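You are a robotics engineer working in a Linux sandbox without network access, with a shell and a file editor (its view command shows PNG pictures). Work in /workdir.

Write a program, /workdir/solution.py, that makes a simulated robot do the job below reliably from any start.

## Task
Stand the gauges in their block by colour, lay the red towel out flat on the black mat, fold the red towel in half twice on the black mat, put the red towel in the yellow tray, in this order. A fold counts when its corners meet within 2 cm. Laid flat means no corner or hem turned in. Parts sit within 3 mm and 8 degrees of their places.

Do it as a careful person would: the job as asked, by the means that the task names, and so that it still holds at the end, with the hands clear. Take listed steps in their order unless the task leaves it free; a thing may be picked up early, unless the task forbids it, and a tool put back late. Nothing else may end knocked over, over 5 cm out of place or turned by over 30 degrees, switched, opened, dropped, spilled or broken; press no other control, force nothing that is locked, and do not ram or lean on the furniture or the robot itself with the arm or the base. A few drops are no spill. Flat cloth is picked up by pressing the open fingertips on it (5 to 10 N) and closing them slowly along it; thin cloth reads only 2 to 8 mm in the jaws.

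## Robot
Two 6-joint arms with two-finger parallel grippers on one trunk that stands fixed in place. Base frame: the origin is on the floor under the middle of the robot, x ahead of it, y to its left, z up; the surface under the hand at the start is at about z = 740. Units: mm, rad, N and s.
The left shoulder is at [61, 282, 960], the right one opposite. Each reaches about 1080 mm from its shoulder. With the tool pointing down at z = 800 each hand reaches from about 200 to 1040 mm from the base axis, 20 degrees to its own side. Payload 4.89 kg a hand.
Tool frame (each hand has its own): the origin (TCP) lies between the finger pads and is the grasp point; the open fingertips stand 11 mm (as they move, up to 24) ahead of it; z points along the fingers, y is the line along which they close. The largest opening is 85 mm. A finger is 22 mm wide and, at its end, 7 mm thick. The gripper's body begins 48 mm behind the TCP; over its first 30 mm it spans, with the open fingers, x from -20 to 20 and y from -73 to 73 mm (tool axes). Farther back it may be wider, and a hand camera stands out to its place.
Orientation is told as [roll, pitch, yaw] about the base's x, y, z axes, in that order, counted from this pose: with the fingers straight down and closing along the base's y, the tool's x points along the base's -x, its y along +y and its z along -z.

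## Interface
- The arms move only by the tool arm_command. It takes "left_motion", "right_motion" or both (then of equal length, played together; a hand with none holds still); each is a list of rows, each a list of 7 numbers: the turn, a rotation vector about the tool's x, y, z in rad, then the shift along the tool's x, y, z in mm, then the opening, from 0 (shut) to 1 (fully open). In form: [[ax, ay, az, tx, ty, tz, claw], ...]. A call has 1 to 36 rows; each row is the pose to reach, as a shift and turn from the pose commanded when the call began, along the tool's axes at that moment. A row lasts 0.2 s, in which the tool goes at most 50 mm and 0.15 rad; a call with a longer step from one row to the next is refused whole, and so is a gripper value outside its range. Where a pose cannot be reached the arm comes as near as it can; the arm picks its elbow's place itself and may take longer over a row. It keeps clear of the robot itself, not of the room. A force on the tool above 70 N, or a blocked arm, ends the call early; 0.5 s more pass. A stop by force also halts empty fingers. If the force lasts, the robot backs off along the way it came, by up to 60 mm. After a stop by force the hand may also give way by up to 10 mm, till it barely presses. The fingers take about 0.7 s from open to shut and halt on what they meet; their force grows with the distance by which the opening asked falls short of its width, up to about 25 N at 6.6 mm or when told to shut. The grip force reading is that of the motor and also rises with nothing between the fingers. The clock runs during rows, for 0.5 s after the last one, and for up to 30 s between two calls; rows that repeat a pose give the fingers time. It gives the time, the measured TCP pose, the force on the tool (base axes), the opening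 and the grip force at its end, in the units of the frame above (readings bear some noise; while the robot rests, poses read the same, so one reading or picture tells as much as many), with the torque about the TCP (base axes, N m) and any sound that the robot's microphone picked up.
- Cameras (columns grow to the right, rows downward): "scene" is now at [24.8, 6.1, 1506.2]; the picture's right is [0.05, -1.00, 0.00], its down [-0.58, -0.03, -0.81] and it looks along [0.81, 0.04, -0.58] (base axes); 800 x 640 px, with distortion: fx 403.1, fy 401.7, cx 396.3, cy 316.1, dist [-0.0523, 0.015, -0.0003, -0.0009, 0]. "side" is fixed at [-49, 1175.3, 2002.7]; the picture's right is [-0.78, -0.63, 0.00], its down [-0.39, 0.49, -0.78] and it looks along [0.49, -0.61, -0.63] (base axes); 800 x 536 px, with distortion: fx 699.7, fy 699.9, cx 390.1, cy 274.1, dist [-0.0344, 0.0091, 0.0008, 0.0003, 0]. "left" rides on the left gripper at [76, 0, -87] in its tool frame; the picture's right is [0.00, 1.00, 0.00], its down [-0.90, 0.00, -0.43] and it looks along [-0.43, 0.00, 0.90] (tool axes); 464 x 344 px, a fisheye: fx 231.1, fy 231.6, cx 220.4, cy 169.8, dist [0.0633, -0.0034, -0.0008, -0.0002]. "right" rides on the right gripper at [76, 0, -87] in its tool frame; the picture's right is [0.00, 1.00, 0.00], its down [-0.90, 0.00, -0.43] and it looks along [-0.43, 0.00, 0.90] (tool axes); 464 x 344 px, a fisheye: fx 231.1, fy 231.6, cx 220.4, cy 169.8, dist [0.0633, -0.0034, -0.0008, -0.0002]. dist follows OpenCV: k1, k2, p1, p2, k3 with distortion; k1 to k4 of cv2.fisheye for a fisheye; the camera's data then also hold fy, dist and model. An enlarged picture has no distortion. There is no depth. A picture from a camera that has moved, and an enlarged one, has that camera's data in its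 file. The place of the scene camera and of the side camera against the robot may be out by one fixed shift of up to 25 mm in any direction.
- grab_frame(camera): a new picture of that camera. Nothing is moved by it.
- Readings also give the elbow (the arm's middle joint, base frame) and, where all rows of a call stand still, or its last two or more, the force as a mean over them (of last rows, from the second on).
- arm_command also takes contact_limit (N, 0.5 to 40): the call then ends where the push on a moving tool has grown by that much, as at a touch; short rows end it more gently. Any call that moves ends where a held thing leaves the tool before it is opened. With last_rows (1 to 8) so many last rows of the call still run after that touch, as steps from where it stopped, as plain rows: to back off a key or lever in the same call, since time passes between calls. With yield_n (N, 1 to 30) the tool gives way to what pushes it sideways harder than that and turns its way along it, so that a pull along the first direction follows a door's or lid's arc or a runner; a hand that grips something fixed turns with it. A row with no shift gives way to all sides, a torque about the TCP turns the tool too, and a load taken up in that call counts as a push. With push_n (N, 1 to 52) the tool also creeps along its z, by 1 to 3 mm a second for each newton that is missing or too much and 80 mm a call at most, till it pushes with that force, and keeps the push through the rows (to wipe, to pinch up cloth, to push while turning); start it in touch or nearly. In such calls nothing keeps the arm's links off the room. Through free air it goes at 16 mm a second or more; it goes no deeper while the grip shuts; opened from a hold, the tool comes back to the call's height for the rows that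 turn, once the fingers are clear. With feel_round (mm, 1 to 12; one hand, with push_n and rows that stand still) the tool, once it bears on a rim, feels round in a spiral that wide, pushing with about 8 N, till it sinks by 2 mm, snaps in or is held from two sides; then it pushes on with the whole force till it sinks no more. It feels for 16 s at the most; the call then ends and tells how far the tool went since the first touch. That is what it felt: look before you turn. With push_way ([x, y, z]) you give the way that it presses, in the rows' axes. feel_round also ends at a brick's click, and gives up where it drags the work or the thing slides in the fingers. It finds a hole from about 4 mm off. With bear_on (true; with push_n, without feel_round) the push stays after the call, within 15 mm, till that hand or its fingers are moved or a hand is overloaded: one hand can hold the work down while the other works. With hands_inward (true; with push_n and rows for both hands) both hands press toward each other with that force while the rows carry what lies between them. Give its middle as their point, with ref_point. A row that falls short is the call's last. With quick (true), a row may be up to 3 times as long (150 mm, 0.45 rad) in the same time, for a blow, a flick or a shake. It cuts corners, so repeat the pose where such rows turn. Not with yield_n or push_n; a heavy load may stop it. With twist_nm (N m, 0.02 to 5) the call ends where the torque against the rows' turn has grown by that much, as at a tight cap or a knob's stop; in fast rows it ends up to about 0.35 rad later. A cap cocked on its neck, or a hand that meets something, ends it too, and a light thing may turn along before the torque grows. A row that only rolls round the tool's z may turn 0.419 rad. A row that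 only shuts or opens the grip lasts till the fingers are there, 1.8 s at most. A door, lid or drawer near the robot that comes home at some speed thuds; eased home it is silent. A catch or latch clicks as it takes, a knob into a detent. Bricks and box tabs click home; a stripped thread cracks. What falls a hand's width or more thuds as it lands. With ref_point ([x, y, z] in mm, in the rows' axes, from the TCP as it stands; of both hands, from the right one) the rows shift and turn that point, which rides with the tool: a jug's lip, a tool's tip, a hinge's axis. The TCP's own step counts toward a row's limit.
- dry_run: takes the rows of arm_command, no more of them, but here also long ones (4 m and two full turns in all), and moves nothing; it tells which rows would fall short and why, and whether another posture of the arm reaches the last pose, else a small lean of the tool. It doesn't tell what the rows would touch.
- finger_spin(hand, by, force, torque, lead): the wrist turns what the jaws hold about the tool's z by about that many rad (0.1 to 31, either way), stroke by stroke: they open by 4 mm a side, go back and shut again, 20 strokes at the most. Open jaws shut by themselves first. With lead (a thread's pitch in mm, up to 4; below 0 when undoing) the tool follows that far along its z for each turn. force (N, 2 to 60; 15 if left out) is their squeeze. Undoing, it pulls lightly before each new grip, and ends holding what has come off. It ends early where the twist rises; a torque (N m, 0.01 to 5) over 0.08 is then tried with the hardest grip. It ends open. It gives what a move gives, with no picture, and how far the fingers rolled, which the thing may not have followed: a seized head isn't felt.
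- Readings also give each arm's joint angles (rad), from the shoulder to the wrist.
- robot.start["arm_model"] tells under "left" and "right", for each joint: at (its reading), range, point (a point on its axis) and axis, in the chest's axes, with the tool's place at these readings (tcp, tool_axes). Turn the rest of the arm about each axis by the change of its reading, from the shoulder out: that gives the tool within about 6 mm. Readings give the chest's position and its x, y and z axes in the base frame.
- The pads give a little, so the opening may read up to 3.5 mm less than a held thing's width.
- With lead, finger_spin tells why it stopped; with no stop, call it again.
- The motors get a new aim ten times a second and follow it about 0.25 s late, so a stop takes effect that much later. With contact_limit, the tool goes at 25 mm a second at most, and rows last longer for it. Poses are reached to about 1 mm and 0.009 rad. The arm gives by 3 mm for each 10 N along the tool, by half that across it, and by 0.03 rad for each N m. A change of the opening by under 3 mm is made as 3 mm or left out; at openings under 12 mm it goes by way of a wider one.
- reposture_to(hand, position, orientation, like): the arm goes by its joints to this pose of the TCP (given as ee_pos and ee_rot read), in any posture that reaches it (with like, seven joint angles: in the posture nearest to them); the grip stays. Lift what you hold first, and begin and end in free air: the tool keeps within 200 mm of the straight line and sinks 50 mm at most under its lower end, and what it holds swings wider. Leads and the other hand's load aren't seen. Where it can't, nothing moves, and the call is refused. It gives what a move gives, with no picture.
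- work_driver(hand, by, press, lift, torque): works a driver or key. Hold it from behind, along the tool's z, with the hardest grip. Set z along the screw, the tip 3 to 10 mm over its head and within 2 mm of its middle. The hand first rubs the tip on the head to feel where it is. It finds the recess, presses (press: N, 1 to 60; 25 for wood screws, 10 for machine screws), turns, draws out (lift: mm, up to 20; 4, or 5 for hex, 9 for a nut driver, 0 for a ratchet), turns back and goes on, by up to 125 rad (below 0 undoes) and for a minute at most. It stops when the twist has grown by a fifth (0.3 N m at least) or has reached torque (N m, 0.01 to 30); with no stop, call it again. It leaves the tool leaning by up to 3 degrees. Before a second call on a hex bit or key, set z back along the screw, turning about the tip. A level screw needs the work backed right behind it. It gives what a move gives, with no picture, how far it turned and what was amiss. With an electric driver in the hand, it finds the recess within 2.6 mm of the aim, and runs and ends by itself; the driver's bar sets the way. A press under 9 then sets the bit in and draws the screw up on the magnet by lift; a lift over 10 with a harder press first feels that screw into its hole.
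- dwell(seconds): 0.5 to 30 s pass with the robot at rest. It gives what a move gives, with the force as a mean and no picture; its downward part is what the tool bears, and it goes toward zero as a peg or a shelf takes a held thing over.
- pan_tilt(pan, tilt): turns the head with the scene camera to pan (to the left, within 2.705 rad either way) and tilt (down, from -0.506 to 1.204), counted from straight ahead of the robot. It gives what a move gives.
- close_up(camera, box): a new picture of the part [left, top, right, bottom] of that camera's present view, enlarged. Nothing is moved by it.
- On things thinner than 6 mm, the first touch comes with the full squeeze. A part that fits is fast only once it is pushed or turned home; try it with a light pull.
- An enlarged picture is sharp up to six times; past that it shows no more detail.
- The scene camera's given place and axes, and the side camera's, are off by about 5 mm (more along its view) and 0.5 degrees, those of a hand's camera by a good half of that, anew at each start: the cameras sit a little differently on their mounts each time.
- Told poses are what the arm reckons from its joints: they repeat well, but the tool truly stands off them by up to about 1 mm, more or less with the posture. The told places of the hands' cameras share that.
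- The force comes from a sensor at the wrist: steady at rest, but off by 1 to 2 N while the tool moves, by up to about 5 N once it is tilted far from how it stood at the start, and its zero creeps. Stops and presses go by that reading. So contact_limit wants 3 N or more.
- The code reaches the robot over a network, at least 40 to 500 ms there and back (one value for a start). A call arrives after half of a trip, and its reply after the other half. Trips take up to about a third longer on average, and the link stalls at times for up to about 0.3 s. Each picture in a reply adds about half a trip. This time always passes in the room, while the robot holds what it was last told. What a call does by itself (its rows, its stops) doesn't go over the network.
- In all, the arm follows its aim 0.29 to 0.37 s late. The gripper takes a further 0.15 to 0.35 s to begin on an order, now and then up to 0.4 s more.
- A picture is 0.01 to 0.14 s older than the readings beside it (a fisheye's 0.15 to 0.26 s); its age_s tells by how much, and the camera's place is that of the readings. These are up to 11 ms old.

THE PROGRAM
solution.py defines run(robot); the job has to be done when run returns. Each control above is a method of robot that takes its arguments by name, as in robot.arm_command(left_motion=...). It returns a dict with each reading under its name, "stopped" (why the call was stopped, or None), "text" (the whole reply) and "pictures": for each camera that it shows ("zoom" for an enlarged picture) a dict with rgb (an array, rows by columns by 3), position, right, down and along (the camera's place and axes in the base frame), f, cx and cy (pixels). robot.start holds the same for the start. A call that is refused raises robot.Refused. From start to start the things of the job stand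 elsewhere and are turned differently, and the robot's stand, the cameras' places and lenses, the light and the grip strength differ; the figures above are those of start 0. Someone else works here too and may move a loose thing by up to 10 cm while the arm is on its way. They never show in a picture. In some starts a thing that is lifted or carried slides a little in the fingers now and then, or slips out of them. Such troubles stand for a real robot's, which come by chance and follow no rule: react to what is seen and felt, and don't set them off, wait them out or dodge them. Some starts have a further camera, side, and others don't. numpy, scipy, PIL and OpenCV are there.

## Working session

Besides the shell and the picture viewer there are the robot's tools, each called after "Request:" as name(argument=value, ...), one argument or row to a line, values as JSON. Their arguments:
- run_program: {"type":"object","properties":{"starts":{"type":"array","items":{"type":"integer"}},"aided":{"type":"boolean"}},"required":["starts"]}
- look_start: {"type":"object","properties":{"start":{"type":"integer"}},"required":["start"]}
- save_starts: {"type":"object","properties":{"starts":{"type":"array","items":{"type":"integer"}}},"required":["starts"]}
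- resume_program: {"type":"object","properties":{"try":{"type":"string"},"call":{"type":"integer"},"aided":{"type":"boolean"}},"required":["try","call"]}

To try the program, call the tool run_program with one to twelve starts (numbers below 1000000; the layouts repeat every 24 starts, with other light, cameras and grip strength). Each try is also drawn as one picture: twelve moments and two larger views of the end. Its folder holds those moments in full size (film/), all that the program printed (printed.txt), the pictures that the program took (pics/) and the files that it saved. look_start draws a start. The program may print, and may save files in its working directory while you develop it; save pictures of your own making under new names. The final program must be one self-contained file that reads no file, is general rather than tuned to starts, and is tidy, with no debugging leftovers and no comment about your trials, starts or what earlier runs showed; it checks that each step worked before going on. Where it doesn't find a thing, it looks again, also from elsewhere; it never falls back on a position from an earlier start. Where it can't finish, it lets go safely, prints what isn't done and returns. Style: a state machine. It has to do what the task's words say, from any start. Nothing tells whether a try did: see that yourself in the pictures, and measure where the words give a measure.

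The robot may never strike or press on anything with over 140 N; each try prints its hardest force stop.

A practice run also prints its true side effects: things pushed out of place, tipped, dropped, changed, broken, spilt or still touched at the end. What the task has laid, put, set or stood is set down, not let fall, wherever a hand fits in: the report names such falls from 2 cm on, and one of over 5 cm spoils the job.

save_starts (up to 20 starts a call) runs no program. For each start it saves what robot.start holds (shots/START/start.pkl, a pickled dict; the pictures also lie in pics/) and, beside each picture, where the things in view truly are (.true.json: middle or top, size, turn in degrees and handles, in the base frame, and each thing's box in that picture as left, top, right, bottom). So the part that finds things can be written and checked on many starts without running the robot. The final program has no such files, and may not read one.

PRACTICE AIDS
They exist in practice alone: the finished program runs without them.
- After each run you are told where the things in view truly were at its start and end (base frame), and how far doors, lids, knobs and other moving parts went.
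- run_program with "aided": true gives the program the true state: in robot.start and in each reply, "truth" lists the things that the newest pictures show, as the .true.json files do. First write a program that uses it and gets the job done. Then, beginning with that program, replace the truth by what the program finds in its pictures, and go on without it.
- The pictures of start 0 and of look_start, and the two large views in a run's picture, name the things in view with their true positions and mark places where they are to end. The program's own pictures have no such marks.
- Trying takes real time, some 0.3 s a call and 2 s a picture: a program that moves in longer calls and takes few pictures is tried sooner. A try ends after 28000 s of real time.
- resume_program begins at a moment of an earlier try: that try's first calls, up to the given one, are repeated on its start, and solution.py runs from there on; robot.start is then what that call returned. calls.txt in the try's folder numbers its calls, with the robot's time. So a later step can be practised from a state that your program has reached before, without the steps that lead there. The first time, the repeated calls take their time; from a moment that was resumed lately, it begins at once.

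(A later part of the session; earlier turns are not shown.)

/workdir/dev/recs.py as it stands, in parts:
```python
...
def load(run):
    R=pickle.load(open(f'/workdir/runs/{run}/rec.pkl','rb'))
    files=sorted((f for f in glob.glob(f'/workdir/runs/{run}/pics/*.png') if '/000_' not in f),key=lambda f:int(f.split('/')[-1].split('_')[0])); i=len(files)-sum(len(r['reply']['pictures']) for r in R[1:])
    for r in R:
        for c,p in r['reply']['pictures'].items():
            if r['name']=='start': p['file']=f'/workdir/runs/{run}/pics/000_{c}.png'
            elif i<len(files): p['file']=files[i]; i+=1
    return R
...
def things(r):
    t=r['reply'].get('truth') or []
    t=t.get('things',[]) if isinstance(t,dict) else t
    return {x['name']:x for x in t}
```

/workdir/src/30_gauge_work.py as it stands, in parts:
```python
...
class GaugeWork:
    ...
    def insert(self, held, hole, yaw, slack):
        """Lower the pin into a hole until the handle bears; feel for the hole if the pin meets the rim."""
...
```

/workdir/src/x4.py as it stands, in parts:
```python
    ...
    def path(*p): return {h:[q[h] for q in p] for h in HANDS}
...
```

```bash
cd /workdir && cat src/xlib.py src/xlib2.py src/x22.py src/x23.py src/x24.py; cat dev/lg.sh dev/strip.py dev/calls.py dev/tl.sh dev/recs.py dev/m2.py
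```

```text
def begin(robot):
    st=dict(robot.start); st['pictures']={c:robot.grab_frame(camera=c)['pictures'][c] for c in ('left','right')}
    robot.call=None; robot.pan_tilt(pan=0.0,tilt=0.66); st['pictures']['scene']=robot.grab_frame(camera='scene')['pictures']['scene']
    robot.start=st; rig=Rig(robot); w=TowelWork(rig); w.mat=np.array(truth(rig,'black mat')['top'],float)
    return rig,w
def own(): return np.array(truth(None,'red towel')['own_corners'],float)
def tipshot(rig,h):
    p,a=rig.measured(h); return rig.zoom(h,box_around(p+a[:,2]*22,np.array([34,34,20])))
def pinch_both(w,grips,opening,force=7,rows=8):
    rig=w.rig; poses={}
    for h,(spot,line) in grips.items():
        bearing=heading(spot-(60,420*SIDE[h],0)); pref=-SIDE[h]*np.pi/2 if abs(line[0])>0.7 else bearing
        w.yaw[h]=pref+wrap(heading(line)+np.pi/2-pref,np.pi)
        poses[h]=fingertips_at(h,spot,w.yaw[h],opening,level=True)
    rig.move({h:[(vec(rig.aim[h][0][:2],max(rig.aim[h][0][2],860)),None,None),(vec(p[:2],860),a,opening),HOLD,(p+UP*3,a,None)] for h,(p,a) in poses.items()},settle=2)
    closing=[(None,None,opening*s) for s in vec(1,1,1,1,1,1,1,np.linspace(1,0,rows+1)[1:],0,0,0)]
    r=rig.move({h:closing for h in grips},push_n=force)
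    log('closed',[(rig.width(h),rig.force(h),w.tips(h)) for h in grips],r['stopped'])
    for h in grips: rig.aim[h]=(rig.measured(h)[0],poses[h][1])
    rig.move({h:[(rig.aim[h][0]+UP*15,None,None)] for h in grips},step=10,settle=1)
    log('pinched',[rig.width(h) for h in grips],tnote())
def snap(w,z=760,half=(200,220,30)): w.rig.zoom('scene',box_around(vec(w.mat[0]-30,w.mat[1],z),np.array(half)))
def frame():
    C=own(); C[:,2]=MAT_TOP; o=np.argsort(C[:,0]); near=sorted(C[o[:2]],key=lambda c:-c[1]); far=sorted(C[o[2:]],key=lambda c:-c[1]); return near,far

def rub(w,strokes,force=5,opening=0.,step=6):
    rig=w.rig; paths={}; ups={}
    for h,(a,b) in strokes.items():
        w.yaw[h]=heading(a-(60,420*SIDE[h],0))
        far=max((a,b),key=lambda p:norm(p[:2]-(60,420*SIDE[h])))
        p,ax=fingertips_at(h,far,w.yaw[h],opening,True); paths[h]=(p+a-far,p+b-far,ax)
    rig.move({h:[(vec(rig.aim[h][0][:2],max(rig.aim[h][0][2],860)),None,None),(vec(a[:2],860),ax,opening),HOLD,(a+UP*4,None,None)] for h,(a,b,ax) in paths.items()},settle=2)
    r=rig.move({h:[HOLD]*6+[(b+UP*4,None,None)] for h,(a,b,ax) in paths.items()},step=step,settle=2,push_n=force)
    log('rubbed',[(rig.force(h),w.tips(h).round()) for h in strokes],r['stopped'],tnote())
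    for h in strokes: rig.aim[h]=(rig.measured(h)[0],paths[h][2])
    rig.move({h:[(rig.aim[h][0]+UP*15,None,None),(rig.aim[h][0]+UP*110,None,None)] for h in strokes},step=30,settle=1)
    log('lifted',tnote())
def scoop(w,h,edge,out,op=42.,tilt=0.11,pref=None,shots=False,gap=5,force=7):
    rig=w.rig; pref=-SIDE[h]*np.pi/2 if pref is None else pref
    yaw=pref+wrap(heading(out)+np.pi/2-pref,np.pi); w.yaw[h]=yaw
    ax=turn(np.cross(UP,out),tilt)@tool(yaw); side=np.sign(ax[:,1]@out)
    outer=vec((edge+out*gap)[:2],MAT_TOP); p=outer-ax[:,2]*tip_ahead(op)-ax[:,1]*side*op/2
    rig.travel(h,p+UP*3,ax,op,height=860,settle=2); p=rig.aim[h][0]
    rig.move({h:[HOLD]*8},push_n=force,bear_on=True); rig.aim[h]=(rig.measured(h)[0],ax); p=rig.aim[h][0]; log('pressed',p[2]+ax[2,2]*tip_ahead(op),rig.force(h),np.array(rig.now[h+'_moment']))
    r=rig.move({h:[(p-out*(op/2)*(1-s),None,op*s) for s in vec(np.linspace(1,0.6,7)[1:],.6)]},push_n=force,bear_on=True); rig.aim[h]=(rig.measured(h)[0],ax); p=rig.aim[h][0]
    if shots: tipshot(rig,h)
    r=rig.move({h:[(p-out*(op/2)*(.6-s),None,op*s) for s in vec(np.linspace(.6,0,9)[1:],0,0,0)]},push_n=force); rig.aim[h]=(rig.measured(h)[0],ax)
    rig.go(h,rig.aim[h][0]+UP*12,step=10,settle=2); log('scooped',rig.width(h),r['stopped'],tnote())
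    if shots: tipshot(rig,h)
def shift_all(w,hands,course,step=25,settle=2):
    rig=w.rig; base={h:rig.aim[h][0].copy() for h in hands}
    r=rig.move({h:[(base[h]+vec(*d),None,None) for d in course] for h in hands},step,settle)
    log('moved',[(norm(rig.measured(h)[0]-base[h]-course[-1]).round(),rig.width(h)) for h in hands],r['stopped'],tnote())
def tipose(spot,yaw,lean):
    ax=tool(yaw,lean); return spot-ax[:,2]*24,ax
def fold1(w):
    rig=w.rig; y=w.mat[1]
    near,far=frame(); mids=[(n+f)/2 for n,f in zip(near,far)]; hem=unit(mids[0]-mids[1]); body=np.cross(hem,UP)
    pinch_both(w,{h:(m-hem*SIDE[h]*22,body) for h,m in zip(HANDS,mids)},56)
    span=norm(w.tips('left')-w.tips('right'))-1; c0=(w.tips('left')+w.tips('right'))/2; a0=heading(hem); s=1 if y>=0 else -1
    a1=np.pi/2-s*1.22; u=way(a1); n=np.cross(UP,u)*1.0; n*=np.sign(n[1]*s); c=vec(822,y-s*20,0)
    def pose(c,a,z): return {h:fingertips_at(h,vec((c+way(a)*SIDE[h]*span/2)[:2],z),a-np.pi/2-SIDE[h]*np.pi/2) for h in HANDS}
    keys=[pose(c0,a0,850),pose(c0,a0,925)]+[pose(c0+(c-n*100-c0)*t,a0+(a1-a0)*t,925) for t in np.linspace(0,1,13)[1:]]*1
    keys+=[keys[-1]]*3+[pose(c+n*d,a1,z) for d,z in ((-100,880),(-40,820),(25,772),(60,760))]
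    rig.move({h:[(*k[h],None) for k in keys] for h in HANDS},step=25,settle=2); log('laid',[norm(rig.measured(h)[0]-keys[-1][h][0]).round() for h in HANDS],tnote())
    w.drop_corners(); w.park(*HANDS); snap(w); log('fold1',tnote())
def fold2(w,lift=110,reach=84,height=22,lean=0.65,rel=10):
    rig=w.rig; y=w.mat[1]
    C=own(); a=C[np.argsort(C[:,0])]; nr,fr=a[:2].mean(0),a[2:].mean(0); u=unit(vec((fr-nr)[:2],0)); m=vec(((nr+fr)/2)[:2],MAT_TOP)
    n=np.cross(UP,u); n*=np.sign(n@(np.array(truth(None,'red towel')['centre'])-m)); A='left' if n[1]>0 else 'right'; B='right' if A=='left' else 'left'
    o=m+n*(163-16); pinch_both(w,{A:(o+UP*3,u)},64)
    ya=heading(-n); yb=heading(n)
    rig.go(A,*tipose(o+UP*lift,ya,0.15),step=20,settle=2)
    p,ax=tipose(o-n*reach+UP*height,yb,lean)
    rig.travel(B,p-ax[:,2]*100,ax,85.,height=900,settle=2); rig.zoom(B,box_around(p,np.array([90,90,60]))); snap(w,790,(120,160,70))
    rig.go(B,p,step=15,settle=2); tipshot(rig,B); log('at roll',norm(rig.measured(B)[0]-p),tnote())
    rig.move({B:[(None,None,x) for x in (70,55,40,25,10,0)]},settle=4); tipshot(rig,B); log('clamped',rig.width(B),rig.width(A),tnote())
    r=np.hypot(reach,lift-height); e0=np.arctan2(lift-height,reach); keys=[]
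    for t in np.linspace(0,1,7)[1:]:
        z=lift+(185-lift)*t; e=e0*(1-t); top=o+UP*z
        keys.append({A:tipose(top,ya,0.15),B:tipose(top-(r-8*t)*(n*np.cos(e)+UP*np.sin(e)),yb,lean+(0.15-lean)*t)})
    rig.move({h:[(*k[h],None) for k in keys] for h in HANDS},step=20,settle=2); snap(w,850,(100,130,110))
    rig.go(B,rig.aim[B][0]-n*35,step=3,contact_limit=3); rig.go(B,rig.aim[B][0]+n*3,settle=2); log('taut',norm(w.tips(A)-w.tips(B)),rig.width(A),rig.width(B),tnote()); snap(w,850,(100,130,110))
    shift_all(w,HANDS,[u*d+UP*z for d,z in ((60,0),(55,-45),(0,-105),(-65,-153),(-100,rel-185))])
    rig.move({h:[(None,None,70.)] for h in HANDS},settle=6); shift_all(w,HANDS,[(0,0,80)]); w.park(*HANDS); snap(w,750,(150,150,10)); log('fold2',tnote())
def pinch_poses(w,poses,openings,force=7,rows=8):
    rig=w.rig
    rig.move({h:[(vec(rig.aim[h][0][:2],max(rig.aim[h][0][2],880)),None,None),(p-a[:,2]*120,a,openings[h]),HOLD,(p-a[:,2]*3,a,None)] for h,(p,a) in poses.items()},settle=2)
    log('above',[norm(rig.measured(h)[0]-p+a[:,2]*3) for h,(p,a) in poses.items()])
    r=rig.move({h:[(None,None,openings[h]*s) for s in vec(1,1,1,1,1,1,1,np.linspace(1,0,rows+1)[1:],0,0,0)] for h in poses},push_n=force)
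    log('closed',[(rig.width(h),rig.force(h),w.tips(h)) for h in poses],r['stopped'])
    for h in poses: rig.aim[h]=(rig.measured(h)[0],poses[h][1])
    rig.move({h:[(rig.aim[h][0]+UP*15,None,None)] for h in poses},step=10,settle=1)
    log('pinched',[rig.width(h) for h in poses],tnote())
def f1(w,stagger=10):
    rig=w.rig; y=w.mat[1]
    near,far=frame(); mids=[(n+f)/2 for n,f in zip(near,far)]; hem=unit(mids[0]-mids[1]); body=np.cross(hem,UP)
    pinch_both(w,{h:(m-hem*SIDE[h]*22-body*stagger/2,body) for h,m in zip(HANDS,mids)},56)
    span=norm(w.tips('left')-w.tips('right'))-1; c0=(w.tips('left')+w.tips('right'))/2; a0=heading(hem); c=vec(752,y,0); n=AHEAD; a1=np.pi/2
    def pose(c,a,z): return {h:fingertips_at(h,vec((c+way(a)*SIDE[h]*span/2)[:2],z),a-np.pi/2-SIDE[h]*np.pi/2) for h in HANDS}
    keys=[pose(c0,a0,850),pose(c0,a0,925),pose(c-n*100,a1,925)]
    keys+=[keys[-1]]*3+[pose(c+n*d,a1,z) for d,z in ((-100,880),(-40,820),(25,772),(60,760))]
    rig.move({h:[(*k[h],None) for k in keys] for h in HANDS},step=25,settle=2); log('laid',tnote())
    w.drop_corners(); w.park(*HANDS); snap(w); log('fold1',tnote())
def f2(w,lean=0.5,bite=4):
    rig=w.rig; y=w.mat[1]
    C=own(); lf=min(C[C[:,1]>y],key=lambda c:c[0]); rt=min(C[C[:,1]<y],key=lambda c:c[0]); u=unit(vec((lf-rt)[:2],0)); n=np.cross(u,UP); m=vec(((lf+rt)/2)[:2],MAT_TOP)
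    o=w.watch('left',m+n*82,np.array([120,190]),380); d=(o.points-m); k=abs(d@u)<30; hem=np.median((d@n)[k&(d@n<80)]); crease=np.median((d@n)[k&(d@n>80)]); log('hem',hem,'crease',crease)
    w.watch('left',m,np.array([60,60]),200); w.park('left')
    A='right' if y<30 else 'left'; B='left' if A=='right' else 'right'; ya=heading(n)
    ab=tool(ya,lean); aa=tool(ya+SIDE[B]*np.pi)
    poses={B:(m+n*(hem+bite)+UP*2-ab[:,2]*tip_ahead(56)-ab[:,0]*11,ab),A:(m+n*(crease-18)+UP*4-aa[:,2]*tip_ahead(60),aa)}
    pinch_poses(w,poses,{A:60.,B:56.}); tipshot(rig,B); snap(w,790,(120,160,70))
    shift_all(w,HANDS,[UP*90,UP*168]); snap(w,850,(100,130,110))
    shift_all(w,HANDS,[-u*d+UP*(z-925) for d,z in ((-40,925),(-40,925),(-40,880),(20,820),(85,772),(120,760))])
    w.drop_corners(); w.park(*HANDS); log('fold2',tnote())
    w.watch('left',vec(truth(None,'red towel')['centre'][:2],MAT_TOP),np.array([110,110]),300)
def hemframe(w):
    rig=w.rig; y=w.mat[1]
    C=own(); lf=C[C[:,1]>y].mean(0); rt=C[C[:,1]<y].mean(0); u=unit(vec((lf-rt)[:2],0)); n=np.cross(u,UP); m=vec(((lf+rt)/2)[:2],MAT_TOP)
    o=w.watch('left',m+n*82,np.array([120,190]),380); d=(o.points-m); k=abs(d@u)<30; hem=np.median((d@n)[k&(d@n<80)]); crease=np.median((d@n)[k&(d@n>80)]); log('hem',hem,'crease',crease)
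    w.park('left'); return m,u,n,hem,crease
def edge_pose(spot,yaw,lean,op):
    a=tool(yaw,lean); return spot-a[:,2]*tip_ahead(op)-a[:,0]*11*np.sign(lean+1e-6)+way(yaw)*(22 if lean<0 else 0),a
def close_on(w,op,force=7):
    rig=w.rig; axes={h:rig.aim[h][1] for h in op}
    for i in range(3):
        r=rig.move({h:[(None,None,op[h]*s) for s in vec(1,1,1,1,1,1,1,np.linspace(1,0,9)[1:],0,0,0)] for h in op},push_n=force)
        log('closed',[(rig.width(h),rig.force(h),w.tips(h)) for h in op],r['stopped'])
        for h in op: rig.aim[h]=(rig.measured(h)[0],axes[h])
        if not r['stopped']: break
        op={h:rig.width(h) for h in op}; rig.opening.update(op)
def k2(w,lean=0.5,start=-10,push=22,inset=13,shots=True):
    rig=w.rig; y=w.mat[1]; m,u,n,hem,crease=hemframe(w); hem+=5; crease+=2
    A='right' if y<30 else 'left'; B='left' if A=='right' else 'right'; ya=heading(n); aa=tool(ya+SIDE[B]*np.pi)
    e=m+n*(hem+start)+UP*6; p,a=edge_pose(e,ya,-0.25,56)
    rig.travel(B,p,a,56.,height=860,settle=2)
    rig.move({B:[HOLD]*7+[(p+n*push,None,None)]},step=4,settle=1,push_n=6,bear_on=True); rig.aim[B]=(rig.measured(B)[0],a); log('pushed',rig.force(B),rig.aim[B][0]-p,tnote())
    if shots: rig.zoom(B,box_around(m+UP*10,np.array([30,40,20])))
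    e=e+rig.aim[B][0]-p
    rig.move({B:[(*edge_pose(e,ya,l,56),None) for l in (-.125,0,.125,.25,.375,.5)]},settle=2,push_n=6,bear_on=True); ab=tool(ya,lean); rig.aim[B]=(rig.measured(B)[0],ab); log('rocked',rig.force(B),rig.aim[B][0]-edge_pose(e,ya,lean,56)[0],tnote())
    if shots: rig.zoom(B,box_around(m+UP*10,np.array([30,40,20])))
    pa=m+n*(crease-inset)+UP*4-aa[:,2]*tip_ahead(60); rig.travel(A,pa+UP*3,aa,60.,height=880,settle=2)
    close_on(w,{B:56.,A:60.})
    shift_all(w,HANDS,[UP*15],step=10); tipshot(rig,B); tipshot(rig,A)
    shift_all(w,HANDS,[UP*90,UP*168])
    shift_all(w,HANDS,[-u*d+UP*(z-925) for d,z in ((-40,925),(-40,925),(-40,880),(20,820),(85,772),(120,760))])
    w.drop_corners(); w.park(*HANDS); log('fold2',tnote())
    w.watch('left',vec(truth(None,'red towel')['centre'][:2],MAT_TOP),np.array([110,110]),300)
def edge_pose(spot,yaw,lean,op):
    a=tool(yaw,lean); return spot-a[:,2]*tip_ahead(op)-a[:,0]*11*np.sign(lean+1e-6)+way(yaw)*(22 if lean<0 else 0),a
def close_on(w,op,force=7):
    rig=w.rig; axes={h:rig.aim[h][1] for h in op}
    for i in range(3):
        r=rig.move({h:[(None,None,op[h]*s) for s in vec(1,1,1,1,1,1,1,np.linspace(1,0,9)[1:],0,0,0)] for h in op},push_n=force)
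        log('closed',[(rig.width(h),rig.force(h),w.tips(h)) for h in op],r['stopped'])
        for h in op: rig.aim[h]=(rig.measured(h)[0],axes[h])
        if not r['stopped']: break
        op={h:rig.width(h) for h in op}; rig.opening.update(op)
def k2(w,lean=0.5,start=-10,push=22,inset=13,shots=True):
    rig=w.rig; y=w.mat[1]; m,u,n,hem,crease=hemframe(w); hem+=5; crease+=2
    A='right' if y<30 else 'left'; B='left' if A=='right' else 'right'; ya=heading(n); aa=tool(ya+SIDE[B]*np.pi)
    e=m+n*(hem+start)+UP*6; p,a=edge_pose(e,ya,-0.25,56)
    rig.travel(B,p,a,56.,height=860,settle=2)
    rig.move({B:[HOLD]*7+[(p+n*push,None,None)]},step=4,settle=1,push_n=6,bear_on=True); rig.aim[B]=(rig.measured(B)[0],a); log('pushed',rig.force(B),rig.aim[B][0]-p,tnote())
    if shots: rig.zoom(B,box_around(m+UP*10,np.array([30,40,20])))
    e=e+rig.aim[B][0]-p
    rig.move({B:[(*edge_pose(e,ya,l,56),None) for l in (-.125,0,.125,.25,.375,.5)]},settle=2,push_n=6,bear_on=True); ab=tool(ya,lean); rig.aim[B]=(rig.measured(B)[0],ab); log('rocked',rig.force(B),rig.aim[B][0]-edge_pose(e,ya,lean,56)[0],tnote())
    if shots: rig.zoom(B,box_around(m+UP*10,np.array([30,40,20])))
    pa=m+n*(crease-inset)+UP*4-aa[:,2]*tip_ahead(60); rig.travel(A,pa+UP*3,aa,60.,height=880,settle=2)
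    close_on(w,{B:56.,A:60.})
    shift_all(w,HANDS,[UP*15],step=10); tipshot(rig,B); tipshot(rig,A)
    shift_all(w,HANDS,[UP*90,UP*168])
    shift_all(w,HANDS,[-u*d+UP*(z-925) for d,z in ((-40,925),(-40,925),(-40,880),(20,820),(85,772),(120,760))])
    w.drop_corners(); w.park(*HANDS); log('fold2',tnote())
    w.watch('left',vec(truth(None,'red towel')['centre'][:2],MAT_TOP),np.array([110,110]),300)
def run(robot):
    rig,w=begin(robot); w.park(*HANDS); k2(w)
def t1(w,op=46.,tilt=0.13):
    rig=w.rig; h='right'; T=truth(None,'towel tray'); tc=np.array(T['top'],float); d=way(-np.pi/2+wrap(np.radians(T['yaw']),np.pi/2))
    c=vec(truth(None,'red towel')['centre'][:2],MAT_TOP); o=w.watch('left',c,np.array([110,110]),300); w.park('left')
    q=o.points-o.middle; k=(q[:,1]<0)&(abs(q[:,0])<45); out=-LEFT; edge=o.middle+out*np.median(q[k]@out); log('edge',edge)
    scoop(w,h,edge,out,op,tilt,pref=0.,shots=True,gap=5)
    p=w.tips(h); w.yaw[h]=0.
    def at(s,z,yaw): return (*fingertips_at(h,vec(s[:2],z),yaw),None)
    rig.move({h:[at(p+LEFT*20,800,0),at(p+LEFT*50,850,0),at(p+LEFT*60,905,0)]},step=20,settle=3); snap(w,830,(130,130,100)); log('hanging',rig.width(h),tnote())
    y=heading(d)+np.pi/2
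    rig.move({h:[at(tc-d*85,935,y)]*4+[at(tc-d*s,z,y) for s,z in ((85,880),(45,835),(15,785),(-45,765))]},step=20,settle=2); log('laid',rig.width(h),tnote())
    rig.zoom('scene',box_around(tc,np.array([150,150,50])))
    rig.go(h,opening=70.,settle=6); rig.go(h,rig.aim[h][0]+UP*90,step=20); log('done',tnote())
    p,a=viewpoint(tc,330,0,0.5); rig.travel(h,p,a,85.,settle=2); rig.zoom(h,box_around(tc,np.array([130,130,0])))
def run(robot):
    rig,w=begin(robot); w.park(*HANDS); t1(w)
def run(robot):
    rig,w=begin(robot); h='right'; rig.opening[h]=0.; T=truth(None,'towel tray') or dict(top=[1039,-463,744],yaw=-86); tc=np.array(T['top'],float); d=way(wrap(np.radians(T['yaw']),np.pi/2))
    p=w.tips(h); out=-LEFT; L=115.
    a0=p-out*L; a1=tc-d*235; k=norm((a1-a0)[:2])*0.4; t=np.linspace(0,1,200)[:,None]
    c=(1-t)**3*a0+3*(1-t)**2*t*(a0+out*k)+3*(1-t)*t*t*(a1-d*k*0.5)+t**3*a1; c[:,2]=0
    tang=unit(np.gradient(c,axis=0)); tips=c+tang*L
    keys=[(vec(q[:2],MAT_TOP+20+40*ramp(norm((q-tips[-1])[:2]),70,0)),heading(g)+np.pi/2) for q,g in zip(tips[10::10],tang[10::10])]
    y=heading(d)+np.pi/2
    rig.move({h:[(*fingertips_at(h,s,yy),None) for s,yy in keys]},step=20,settle=2); log('at rim',rig.width(h),tnote()); rig.zoom('scene',box_around(tc-d*150,np.array([150,150,50])))
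    rig.move({h:[(*fingertips_at(h,vec((tc+d*s)[:2],z),y),None) for s,z in ((-90,805),(-30,785),(30,768),(78,760))]},step=15,settle=2); log('laid',rig.width(h),tnote())
    rig.zoom('scene',box_around(tc,np.array([150,150,50])))
    rig.go(h,opening=36.,settle=6); rig.go(h,rig.aim[h][0]+UP*90,step=20); log('done',tnote())
    p,a=viewpoint(tc,330,0,0.5); rig.travel(h,p,a,85.,settle=2); rig.zoom(h,box_around(tc,np.array([130,130,0])))
#!/bin/bash
sed -E 's/array//g; s/ t=[^]]*\]/]/; s/([0-9])\.[0-9]{3,}/\1/g; s/ +/ /g' /workdir/runs/$1/log.txt | cut -c1-${2:-220}
"""strip.py out cols size run[:first[:last]] ... : zoom pictures labelled with the call number"""
import sys,cv2,numpy as np; sys.path.insert(0,'/workdir/dev'); import recs
out,cols,size=sys.argv[1],int(sys.argv[2]),int(sys.argv[3]); tiles=[]
for a in sys.argv[4:]:
    p=a.split(':'); R=recs.load(p[0]); lo=int(p[1]) if len(p)>1 and p[1] else 1; hi=int(p[2]) if len(p)>2 else 10**6; row=[]
    for r in R[lo:hi+1]:
        z=r['reply']['pictures'].get('zoom')
        if z and 'file' in z:
            im=cv2.imread(z['file']); h,w=im.shape[:2]; im=im[:,(w-h)//2:(w+h)//2]
            if r['args']['camera']!='scene': im=im[::-1,::-1]
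            im=cv2.resize(im,(size,size),interpolation=cv2.INTER_AREA)
            cv2.putText(im,f"{p[0].split('start')[1]}:{r['n']}{r['args']['camera'][0]}",(2,14),0,0.5,(0,0,0),3); cv2.putText(im,f"{p[0].split('start')[1]}:{r['n']}{r['args']['camera'][0]}",(2,14),0,0.5,(0,255,255),1); row.append(im)
    tiles+=row
tiles+=[np.zeros_like(tiles[0])]*(-len(tiles)%cols)
cv2.imwrite(out,np.vstack([np.hstack(tiles[i:i+cols]) for i in range(0,len(tiles),cols)]))
import sys; sys.path.insert(0,'/workdir/dev'); import recs, numpy as np
R=recs.load(sys.argv[1])
for r in R[int(sys.argv[2]):int(sys.argv[3])+1]:
    p=r['reply']; t=recs.things(r).get('red towel'); a=r['args']
    if r['name']!='arm_command': print(r['n'],r['name']); continue
    o=f"{r['n']} "+' '.join(f"{k[:4]}={len(v) if 'motion' in k else v}" for k,v in a.items() if k!='push_way')
    for h in ('left','right'):
        if h+'_motion' in a: o+=f" {h[0].upper()}{[round(v) for v in p[h+'_ee_pos']]} w{p[h+'_grip_width']} F{[round(v) for v in p[h+'_wrist_force']]}"
    if t and len(sys.argv)>4: o+=' '+str(np.array(t['own_corners']).astype(int).tolist())
    extra=[l for l in p['text'].split('\n') if not any(l.startswith(k) for k in ('clock','left_','right_','chest','head','left joints','right joints','truth'))]
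    print(o.replace(', ',','),' | '.join(extra)[:330])
#!/bin/bash
# brief towel log
for d in "$@"; do echo "== $d"; grep -vE "outline" runs/$d/log.txt | sed -E 's/^\[([0-9]+) [^]]*\]/\1/; s/\| \[\[.*\]\]//; s/ +/ /g; s/\.[0-9]*,/,/g; s/,743\. \]/]/; s/the fingers did not catch the towel.s/NOCATCH/; s/the towel has slipped from the fingers/SLIP/' | cut -c1-90 | tr '\n' ';'; echo; done
import pickle,glob,sys,cv2,numpy as np
def load(run):
    R=pickle.load(open(f'/workdir/runs/{run}/rec.pkl','rb'))
    files=sorted((f for f in glob.glob(f'/workdir/runs/{run}/pics/*.png') if '/000_' not in f),key=lambda f:int(f.split('/')[-1].split('_')[0])); i=len(files)-sum(len(r['reply']['pictures']) for r in R[1:])
    for r in R:
        for c,p in r['reply']['pictures'].items():
            if r['name']=='start': p['file']=f'/workdir/runs/{run}/pics/000_{c}.png'
            elif i<len(files): p['file']=files[i]; i+=1
    return R
def pic(r,Picture,c=None):
    p=dict(r['reply']['pictures'][c] if c else next(iter(r['reply']['pictures'].values())))
    p['rgb']=cv2.imread(p['file'])[...,::-1].copy() if p.get('rgb') is None else cv2.imdecode(p['rgb'],1)
    return Picture(p)
def things(r):
    t=r['reply'].get('truth') or []
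    t=t.get('things',[]) if isinstance(t,dict) else t
    return {x['name']:x for x in t}
import pickle, json, cv2, numpy as np
def truth(s):
    T={}
    for c in ['scene','left','right','side']:
        try:
            for t in json.load(open(f'shots/{s}/pics/000_{c}.true.json'))['things']: T[t['name']]=t
        except FileNotFoundError: pass
    return T
if __name__=='__main__':
  names=set()
  for s in range(40):
    T=truth(s); names|=set(T)
    m=T['black mat']['top']
    o=f"{s:2d} mat{m[0]:.0f},{m[1]:.0f} "
    for c in ['red','orange','yellow','green','blue','black']:
        t=T.get(c+' pin gauge')
        if t: o+=f"{c[:3]}({t['centre'][0]:.0f},{t['centre'][1]-m[1]:.0f},{t['centre'][2]-740:.0f}"+(f" t{t['tilt']}" if t['tilt'] else '')+") "
    t=T['towel tray']; o+=f"tray{t['top'][0]:.0f},{t['top'][1]:.0f},{t['yaw']:.0f}"
    if s<24 or s in(24,25,26): print(o)
  print(names)
```

```bash
cd /workdir && python3 - <<'E'
import sys; sys.path.insert(0,'dev')
import recs, json
R=recs.load('029_start14')
for r in (R[0],R[-1]):
    T=recs.things(r)
    for k in ('red towel','towel tray','black mat'):
        if k in T: print(json.dumps(T[k]))
for r in R[::-1]:
    T=recs.things(r)
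    if 'red towel' in T: print(json.dumps(T['red towel'])); break
E
ls runs | tr '\n' ' '; ls runs/029_start14; cat runs/029_start14/printed.txt | head -20; python3 dev/m2.py | head -30
```

```text
{"name": "red towel", "centre": [754.0, -118.0, 751.0], "corners": [[809.0, -195.0, 759.0], [846.0, -45.0, 746.0], [683.0, -43.0, 743.0], [690.0, -193.0, 748.0]], "top_z": 784.0, "own_corners": [[683.0, -43.0, 743.0], [684.0, -44.0, 745.0], [676.0, -59.0, 743.0], [676.0, -49.0, 743.0]], "lies_open": 0.23}
{"name": "towel tray", "top": [1039.0, -463.0, 744.0], "size": [234.0, 234.0], "yaw": -86.0}
{"name": "black mat", "top": [850.0, -70.0, 742.0], "size": [440.0, 440.0], "yaw": -90.0}
{"name": "red towel", "centre": [1055.0, -458.0, 750.0], "corners": [[978.0, -539.0, 745.0], [1138.0, -531.0, 761.0], [1122.0, -388.0, 761.0], [982.0, -368.0, 755.0]], "top_z": 786.0, "own_corners": [[972.0, -528.0, 745.0], [978.0, -526.0, 749.0], [991.0, -538.0, 745.0], [978.0, -539.0, 745.0]], "lies_open": 0.26}
{"name": "towel tray", "top": [1039.0, -463.0, 744.0], "size": [234.0, 234.0], "yaw": -86.0}
{"name": "black mat", "top": [850.0, -70.0, 742.0], "size": [440.0, 440.0], "yaw": -90.0}
{"name": "red towel", "centre": [1055.0, -458.0, 750.0], "corners": [[978.0, -539.0, 745.0], [1138.0, -531.0, 761.0], [1122.0, -388.0, 761.0], [982.0, -368.0, 755.0]], "top_z": 786.0, "own_corners": [[972.0, -528.0, 745.0], [978.0, -526.0, 749.0], [991.0, -538.0, 745.0], [978.0, -539.0, 745.0]], "lies_open": 0.26}
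003_start0 004_start0 004_start12 004_start2 005_start0 005_start1 005_start11 005_start13 005_start16 005_start17 005_start18 005_start21 005_start22 005_start3 005_start4 005_start6 006_start0 006_start1 006_start16 006_start21 006_start3 006_start4 007_start0 007_start10 007_start12 007_start14 007_start2 007_start7 007_start8 007_start9 008_start12 009_start0 009_start1 009_start13 009_start14 009_start2 009_start3 009_start5 009_start8 010_start14 011_start14 012_start14 013_start14 014_start14 015_start14 016_start14 017_start14 018_start14 019_start14 020_start14 021_start14 022_start14 023_start14 024_start14 025_start14 026_start14 027_start14 028_start14 029_start14 calls.txt
film
film.png
log.txt
pics
printed.txt
rec.pkl
solution.py
 0 mat850,30 red(699,343,11 t90) ora(831,257,11 t90) yel(700,292,30) gre(691,450,30) blu(637,283,30) bla(809,352,34) tray999,-385,-90
 1 mat850,-20 red(679,331,10 t90) ora(760,247,30) yel(680,255,30) gre(792,453,30) blu(802,490,30) bla(850,360,27 t39) tray1087,-376,-88
 2 mat850,30 red(686,318,10 t90) ora(807,290,34) yel(757,249,30) gre(681,430,30) blu(682,385,30) bla(847,361,30) tray1053,-366,-70
 3 mat850,130 red(753,340,34) ora(821,222,12 t90) yel(676,288,30) gre(732,432,30) blu(743,482,30) bla(851,400,30) tray1079,-261,-59
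 4 mat850,-20 red(708,313,10 t90) ora(815,270,30) yel(755,277,10 t90) gre(840,434,34) blu(646,288,30) bla(833,385,34) tray1073,-411,-82
 5 mat850,-20 red(668,390,10 t90) ora(832,239,30) yel(712,294,30) gre(833,461,30) blu(639,445,30) bla(807,340,34) tray1055,-417,-98
 6 mat850,30 red(644,307,10 t90) ora(826,229,11 t84) yel(666,240,30) gre(645,456,30) blu(704,420,30) bla(807,340,34) tray1080,-365,-84
 7 mat850,30 red(711,334,10 t90) ora(839,258,30) yel(774,234,30) gre(895,486,30) blu(852,504,30) bla(852,409,30) tray1066,-339,-85
 8 mat850,30 red(698,346,11 t90) ora(846,251,30) yel(696,272,11 t90) gre(922,502,30) blu(762,460,30) bla(853,326,30) tray1060,-366,-105
 9 mat850,30 red(688,269,10 t90) ora(807,290,34) yel(660,337,30) gre(873,461,30) blu(674,453,30) bla(807,340,34) tray1017,-335,-93
10 mat850,30 red(706,361,10 t90) ora(749,240,30) yel(659,310,30) gre(842,457,30) blu(654,376,30) bla(807,340,34) tray1054,-338,-86
11 mat850,130 red(647,310,10 t90) ora(796,250,30) yel(711,238,11 t87) gre(827,466,30) blu(684,381,30) bla(844,348,30) tray1011,-275,-87
12 mat850,-20 red(720,372,10 t90) ora(835,252,30) yel(740,246,30) gre(889,434,30) blu(641,302,30) bla(844,336,30) tray1034,-405,-86
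13 mat850,-20 red(665,329,10 t90) ora(807,290,34) yel(822,237,30) gre(871,464,30) blu(699,405,11 t90) bla(851,367,30) tray1049,-409,-83
14 mat850,-70 red(717,388,10 t90) ora(807,290,34) yel(670,276,30) gre(848,369,30) blu(670,421,30) bla(847,309,30) tray1039,-463,-86
15 mat850,30 red(695,360,10 t90) ora(794,259,34) yel(656,275,30) gre(845,364,30) blu(666,457,30) bla(807,340,34) tray1032,-359,-93
16 mat850,30 red(662,292,10 t90) ora(839,290,10 t90) yel(733,237,30) gre(848,411,25 t42) blu(737,487,30) bla(850,352,27 t39) tray1047,-350,-61
17 mat850,30 red(672,390,10 t90) ora(803,249,30) yel(654,274,30) gre(851,421,30) blu(864,471,30) bla(849,345,27 t41) tray1082,-358,-73
18 mat850,80 red(679,320,10 t90) ora(853,301,30) yel(639,274,30) gre(816,489,30) blu(643,383,30) bla(807,340,34) tray1047,-329,-85
19 mat850,80 red(661,316,10 t90) ora(759,241,30) yel(699,253,30) gre(822,474,30) blu(696,380,30) bla(807,340,34) tray1018,-332,-87
20 mat850,30 red(685,376,10 t90) ora(808,250,30) yel(699,278,30) gre(851,401,30) blu(644,433,30) bla(807,340,34) tray1047,-327,-82
21 mat850,-20 red(689,367,11 t90) ora(822,236,30) yel(762,240,30) gre(792,403,34) blu(654,321,30) bla(833,405,11 t90) tray1015,-412,-101
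22 mat850,30 red(716,331,10 t90) ora(840,289,34) yel(738,248,30) gre(840,389,34) blu(863,461,30) bla(840,339,34) tray1048,-356,-69
23 mat850,30 red(697,401,10 t90) ora(807,290,34) yel(662,276,30) gre(846,451,30) blu(788,479,30) bla(844,343,30) tray1059,-356,-102
24 mat850,30 red(699,343,11 t90) ora(831,257,11 t90) yel(700,292,30) gre(691,450,30) blu(637,283,30) bla(809,352,34) tray999,-385,-90
25 mat850,-20 red(679,331,10 t90) ora(760,247,30) yel(680,256,30) gre(792,454,30) blu(802,490,30) bla(850,360,27 t39) tray1087,-375,-88
26 mat850,30 red(686,318,10 t90) ora(807,290,34) yel(757,249,30) gre(681,430,30) blu(682,385,30) bla(847,361,30) tray1053,-366,-70
{'grey drip stand', 'black mat', 'black pin gauge', 'red pin gauge', 'yellow pin gauge', 'green pin gauge', 'red towel', 'towel tray', 'orange pin gauge', 'yellow tray', 'blue pin gauge'}
```

```bash
cd /workdir && dev/lg.sh 013_start14 260 | tail -40; dev/lg.sh 012_start14 260 | tail -20; cat src/x9.py src/x10.py src/x11.py src/x12.py
```

```text
[6] rubbed [(([-0.8, -1. , 1.9]), ([982., 35., 743.])), (([-4. , 0.4, 4.4]), ([ 977., -168., 742.]))] None | [[995,86,751],[683,72,743],[692,-240,744],[984,-208,745]] 0.95
[7] lifted | [[995,87,749],[683,72,743],[692,-240,744],[984,-208,745]] 0.95
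[11] rubbed [(([ 2.9, -1.1, 5.1]), ([635., 72., 743.])), (([ 2.8, -1.2, 5.1]), ([ 645., -202., 743.]))] None | [[942,98,749],[617,89,742],[628,-220,743],[956,-220,743]] 0.96
[12] lifted | [[943,98,749],[619,89,741],[629,-221,744],[955,-220,743]] 0.97
[17] rubbed [(([-3.2, 3.1, 5.2]), ([ 959., -221., 743.]))] None | [[958,80,750],[640,78,743],[652,-245,744],[977,-240,743]] 0.99
[18] lifted | [[958,80,750],[640,78,743],[652,-245,743],[975,-239,743]] 0.99
[23] rubbed [(([-6.5, 1.9, 14.3]), ([950., 70., 742.]))] None | [[959,81,743],[640,78,743],[652,-245,743],[975,-239,743]] 0.99
[24] lifted | [[959,80,749],[640,78,743],[652,-245,743],[975,-239,743]] 0.99
[27] waited | [[959,80,749],[640,78,743],[652,-245,743],[975,-239,743]] 0.99
[7] closed [(6.4, ([ 0.1, -2.4, 6.1]), ([708, 39, 743])), (2.5, ([-0.3, 2.2, 7. ]), ([ 740, -247, 743]))] None
[8] pinched [2.5, 2.5] | [[980,84,749],[694,56,743],[729,-268,743],[953,-189,762]] 0.89
[11] hang | [[896,83,817],[900,87,1075],[896,-231,1078],[901,-217,828]] 0.09
[13] laid | [[965,85,749],[687,90,743],[678,-231,748],[963,-219,743]] 0.88
[14] opened | [[965,85,749],[688,89,744],[680,-231,743],[963,-219,743]] 0.88
[18] outline 0.89 [([679.0, 97.0], 1.8, [80, 70]), ([683.0, -245.0], 3.4, [130, 30]), ([970.0, 89.0], 0.8, [270, 310]), ([981.0, -221.0], 2.6, [310, 50]), ([936.0, -245.0], 4.8, [50, 230])] | [[965,85,749],[688,89,744],[680,-231,743],[963,-219,743]] 0.88
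[21] closed [(7.6, ([-2. , 0.7, 5.9]), ([825, 64, 743])), (2.0, ([0.6, 0.1, 6.8]), ([ 822, -202, 743]))] None
[22] pinched [2.5, 2.0] | [[946,87,749],[689,88,743],[680,-229,743],[948,-224,743]] 0.78
[25] hang | [[837,83,803],[816,84,770],[808,-236,770],[817,-218,808]] 0.1
[27] laid | [[841,84,751],[871,85,753],[869,-241,743],[837,-222,744]] 0.52
[28] opened | [[841,84,751],[871,85,753],[869,-241,743],[837,-222,744]] 0.55
[32] outline 0.54 [([695.0, 89.0], 0.9, [340, 180]), ([697.0, -246.0], 0.7, [170, 340]), ([873.0, 92.0], 1.3, [180, 330]), ([869.0, -247.0], 0.9, [270, 170])] | [[841,84,751],[871,85,753],[869,-241,743],[837,-222,744]] 0.55
def pinch_both(w,grips,opening,force=7,rows=8):
    rig=w.rig; poses={}
    for h,(spot,line) in grips.items():
        bearing=heading(spot-(60,420*SIDE[h],0)); pref=-SIDE[h]*np.pi/2 if abs(line[0])>0.7 else bearing
        w.yaw[h]=pref+wrap(heading(line)+np.pi/2-pref,np.pi)
        poses[h]=fingertips_at(h,spot,w.yaw[h],opening,level=True)
    rig.move({h:[(vec(rig.aim[h][0][:2],max(rig.aim[h][0][2],860)),None,None),(vec(p[:2],860),a,opening),HOLD,(p+UP*3,a,None)] for h,(p,a) in poses.items()},settle=2)
    closing=[(None,None,opening*s) for s in vec(1,1,1,1,1,1,1,np.linspace(1,0,rows+1)[1:],0,0,0)]
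    r=rig.move({h:closing for h in grips},push_n=force)
    log('closed',[(rig.width(h),rig.force(h),w.tips(h)) for h in grips],r['stopped'])
    for h in grips: rig.aim[h]=(rig.measured(h)[0],poses[h][1])
    rig.move({h:[(rig.aim[h][0]+UP*15,None,None)] for h in grips},step=10,settle=1)
    log('pinched',[rig.width(h) for h in grips],tnote())
def snap(w,z=760,half=(200,220,30)): w.rig.zoom('scene',box_around(vec(w.mat[0]-30,w.mat[1],z),np.array(half)))
def frame():
    C=own(); C[:,2]=MAT_TOP; o=np.argsort(C[:,0]); near=sorted(C[o[:2]],key=lambda c:-c[1]); far=sorted(C[o[2:]],key=lambda c:-c[1]); return near,far
def run(robot):
    rig,w=begin(robot); w.park(*HANDS); y=w.mat[1]
    near,far=frame(); hem=unit(near[0]-near[1]); body=np.cross(hem,UP)
    for k,(inset,opening) in enumerate(((24,38),(30,48),(36,58))):
        near,far=frame(); hem=unit(near[0]-near[1]); body=np.cross(hem,UP)
        pinch_both(w,{h:(c-hem*SIDE[h]*16+body*inset,body) for h,c in zip(HANDS,near)},opening)
        if all(w.holds(h) for h in HANDS): break
        rig.move({h:[(None,None,85.)] for h in HANDS},settle=4); rig.move({h:[(rig.aim[h][0]+UP*80,None,None)] for h in HANDS}); snap(w)
    else: return
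    span=norm(w.tips('left')-w.tips('right'))-2
    w.yaw={h:-SIDE[h]*np.pi/2 for h in HANDS}
    w.raise_edge(span,y,900,1095); snap(w,930,(50,220,200)); log('hang',tnote())
    w.sweep(span,y,[(1000,1095),(1000,1040),(900,945),(770,825),(720,772),(690,760)]); snap(w); log('laid',tnote())
    w.drop_corners(); w.park(*HANDS); o=w.watch_mat(); w.park('left')
    near,far=frame(); mids=[(n+f)/2 for n,f in zip(near,far)]; hem=unit(mids[0]-mids[1]); body=np.cross(hem,UP)
    pinch_both(w,{h:(m-hem*SIDE[h]*22,body) for h,m in zip(HANDS,mids)},56); snap(w)
    span=norm(w.tips('left')-w.tips('right'))-1; x=w.tips('left')[0]
    w.sweep(span,y,[(x,850),(x,930)]); snap(w,850,(50,220,120)); log('hang',tnote())
    w.sweep(span,y,[(x+70,930),(x+55,885),(x-20,820),(x-80,772),(x-110,760)]); snap(w); log('laid',tnote())
    w.drop_corners(); w.park(*HANDS); o=w.watch_mat(); w.park('left'); snap(w)
def run(robot):
    rig,w=begin(robot); w.park(*HANDS); y=w.mat[1]
    near,far=frame()
    rub(w,{h:(c-AHEAD*35-LEFT*SIDE[h]*50,c+AHEAD*15-LEFT*SIDE[h]*50) for h,c in zip(HANDS,far)}); w.park(*HANDS); snap(w)
    near,far=frame()
    rub(w,{h:(c+AHEAD*18-LEFT*SIDE[h]*20,c-AHEAD*50-LEFT*SIDE[h]*20+LEFT*20) for h,c in zip(HANDS,near)}); w.park(*HANDS); snap(w)
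    near,far=frame(); c=far[1]; d=unit(near[0]-c)
    rig.zoom('scene',box_around(c,np.array([60,60,10])))
    rub(w,{'right':(c+d*25,c-d*5)}); w.park(*HANDS); snap(w)
    rig.zoom('scene',box_around(c,np.array([60,60,10])))
    near,far=frame(); c=far[0]; d=unit(near[1]-c)
    rub(w,{'left':(c+d*12,c+d*11)},force=15); w.park(*HANDS); snap(w)
    rig.call('dwell',seconds=20); log('waited',tnote())
def run(robot):
    rig,w=begin(robot); w.park(*HANDS); y=w.mat[1]
    near,far=frame(); mids=[(n+f)/2 for n,f in zip(near,far)]; hem=unit(mids[0]-mids[1]); body=np.cross(hem,UP)
    pinch_both(w,{h:(m-hem*SIDE[h]*22,body) for h,m in zip(HANDS,mids)},56)
    span=norm(w.tips('left')-w.tips('right'))-1; x=w.tips('left')[0]; w.yaw={h:-SIDE[h]*np.pi/2 for h in HANDS}
    w.sweep(span,y,[(x,850),(x,920)]); snap(w,850,(50,220,120)); log('hang',tnote())
    w.sweep(span,y,[(920,920),(910,880),(850,820),(785,772),(750,760)]); log('laid',tnote())
    w.drop_corners(); w.park(*HANDS); snap(w); log('fold1',tnote())
    C=own(); a=C[np.argsort(C[:,1])]; r,l=a[:2].mean(0),a[2:].mean(0); hem=unit(vec((l-r)[:2],0)); body=np.cross(hem,UP)
    mid=vec(((l+r)/2)[:2],MAT_TOP+2)-body*82
    pinch_both(w,{'right':(mid,hem)},56,9); snap(w,780,(120,200,40))
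    p=w.tips('right')
    w.move_tips({'right':[vec(p[:2],920)]},25,2); snap(w,850,(120,150,120)); log('hang',rig.width('right'),tnote())
    w.move_tips({'right':[vec(p[0],p[1]+d,z) for d,z in ((90,920),(80,880),(20,820),(-45,774),(-80,762))]},25,2); log('laid',tnote())
    rig.move({'right':[(None,None,85.)]},settle=6); rig.go('right',rig.aim['right'][0]+UP*70,step=20); w.park(*HANDS); snap(w,750,(120,120,10)); log('fold2',tnote())
    w.watch('left',vec(p[:2],MAT_TOP),np.array([110,110]),300)
def run(robot):
    rig,w=begin(robot); w.park(*HANDS); h='right'
    def hemmid():
        C=own(); a=C[np.argsort(C[:,1])]; r,l=a[:2].mean(0),a[2:].mean(0); hem=unit(vec((l-r)[:2],0)); return vec(((l+r)/2)[:2],MAT_TOP+3),hem,np.cross(hem,UP)
    for force,lean,inset in ((18,0,14),(35,0,14),(14,0.5,8)):
        m,hem,out=hemmid(); yaw=heading(out); op=56.
        ax=tool(yaw,lean); edge=m-out*inset
        p=edge-ax[:,2]*tip_ahead(op)-ax[:,0]*11*(lean>0)*np.sign(-ax[2,0])
        rig.travel(h,p+UP*3,ax,op,height=860,settle=2); down=(ax.T@-UP).tolist()
        rig.move({h:[HOLD]*9},push_n=force,push_way=down,bear_on=True); log('pressed',force,lean,w.tips(h)-(tip_ahead(0)-tip_ahead(op))*ax[:,2],rig.force(h)); rig.aim[h]=(rig.measured(h)[0],ax)
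        rig.move({h:[(None,None,op*s) for s in vec(1,1,1,np.linspace(1,0.4,7)[1:],.4,.4)]},push_n=force,push_way=down,bear_on=True); rig.aim[h]=(rig.measured(h)[0],ax)
        log('closed',rig.width(h),rig.force(h),tnote()); rig.zoom('scene',box_around(m,np.array([70,190,20])))
        rig.move({h:[(None,None,op*s) for s in vec(.4,.4,np.linspace(0.4,1,7)[1:],1,1,1)]},push_n=force,push_way=down); rig.aim[h]=(rig.measured(h)[0],ax)
        rig.go(h,rig.aim[h][0]+UP*60,step=20); log('restored',tnote())
    m,hem,out=hemmid(); op=50.; yaw=wrap(heading(out)+np.pi/2); 
    ax=turn(np.cross(UP,out),0.09)@tool(yaw)
    side=np.sign(ax[:,1]@out)
    outer=vec((m+out*5)[:2],MAT_TOP); p=outer-ax[:,2]*tip_ahead(op)-ax[:,1]*side*op/2
    rig.travel(h,p+UP*3,ax,op,height=860,settle=2); p=rig.aim[h][0]
    rig.move({h:[HOLD]*8+[(p-out*(op/2)*(1-s),None,op*s) for s in vec(np.linspace(1,0.5,9)[1:],.5,.5)]},push_n=7,bear_on=True); rig.aim[h]=(rig.measured(h)[0],ax); p=rig.aim[h][0]
    log('wall',rig.width(h),rig.force(h),tnote()); tipshot(rig,h)
    rig.move({h:[HOLD]*2+[(p-out*(op/2)*(.5-s),None,op*s) for s in vec(np.linspace(.5,0,9)[1:],0,0,0)]},push_n=7); rig.aim[h]=(rig.measured(h)[0],ax)
    tipshot(rig,h)
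    rig.go(h,rig.aim[h][0]+UP*30,step=10,settle=2); log('wall up',rig.width(h),tnote()); tipshot(rig,h)
```

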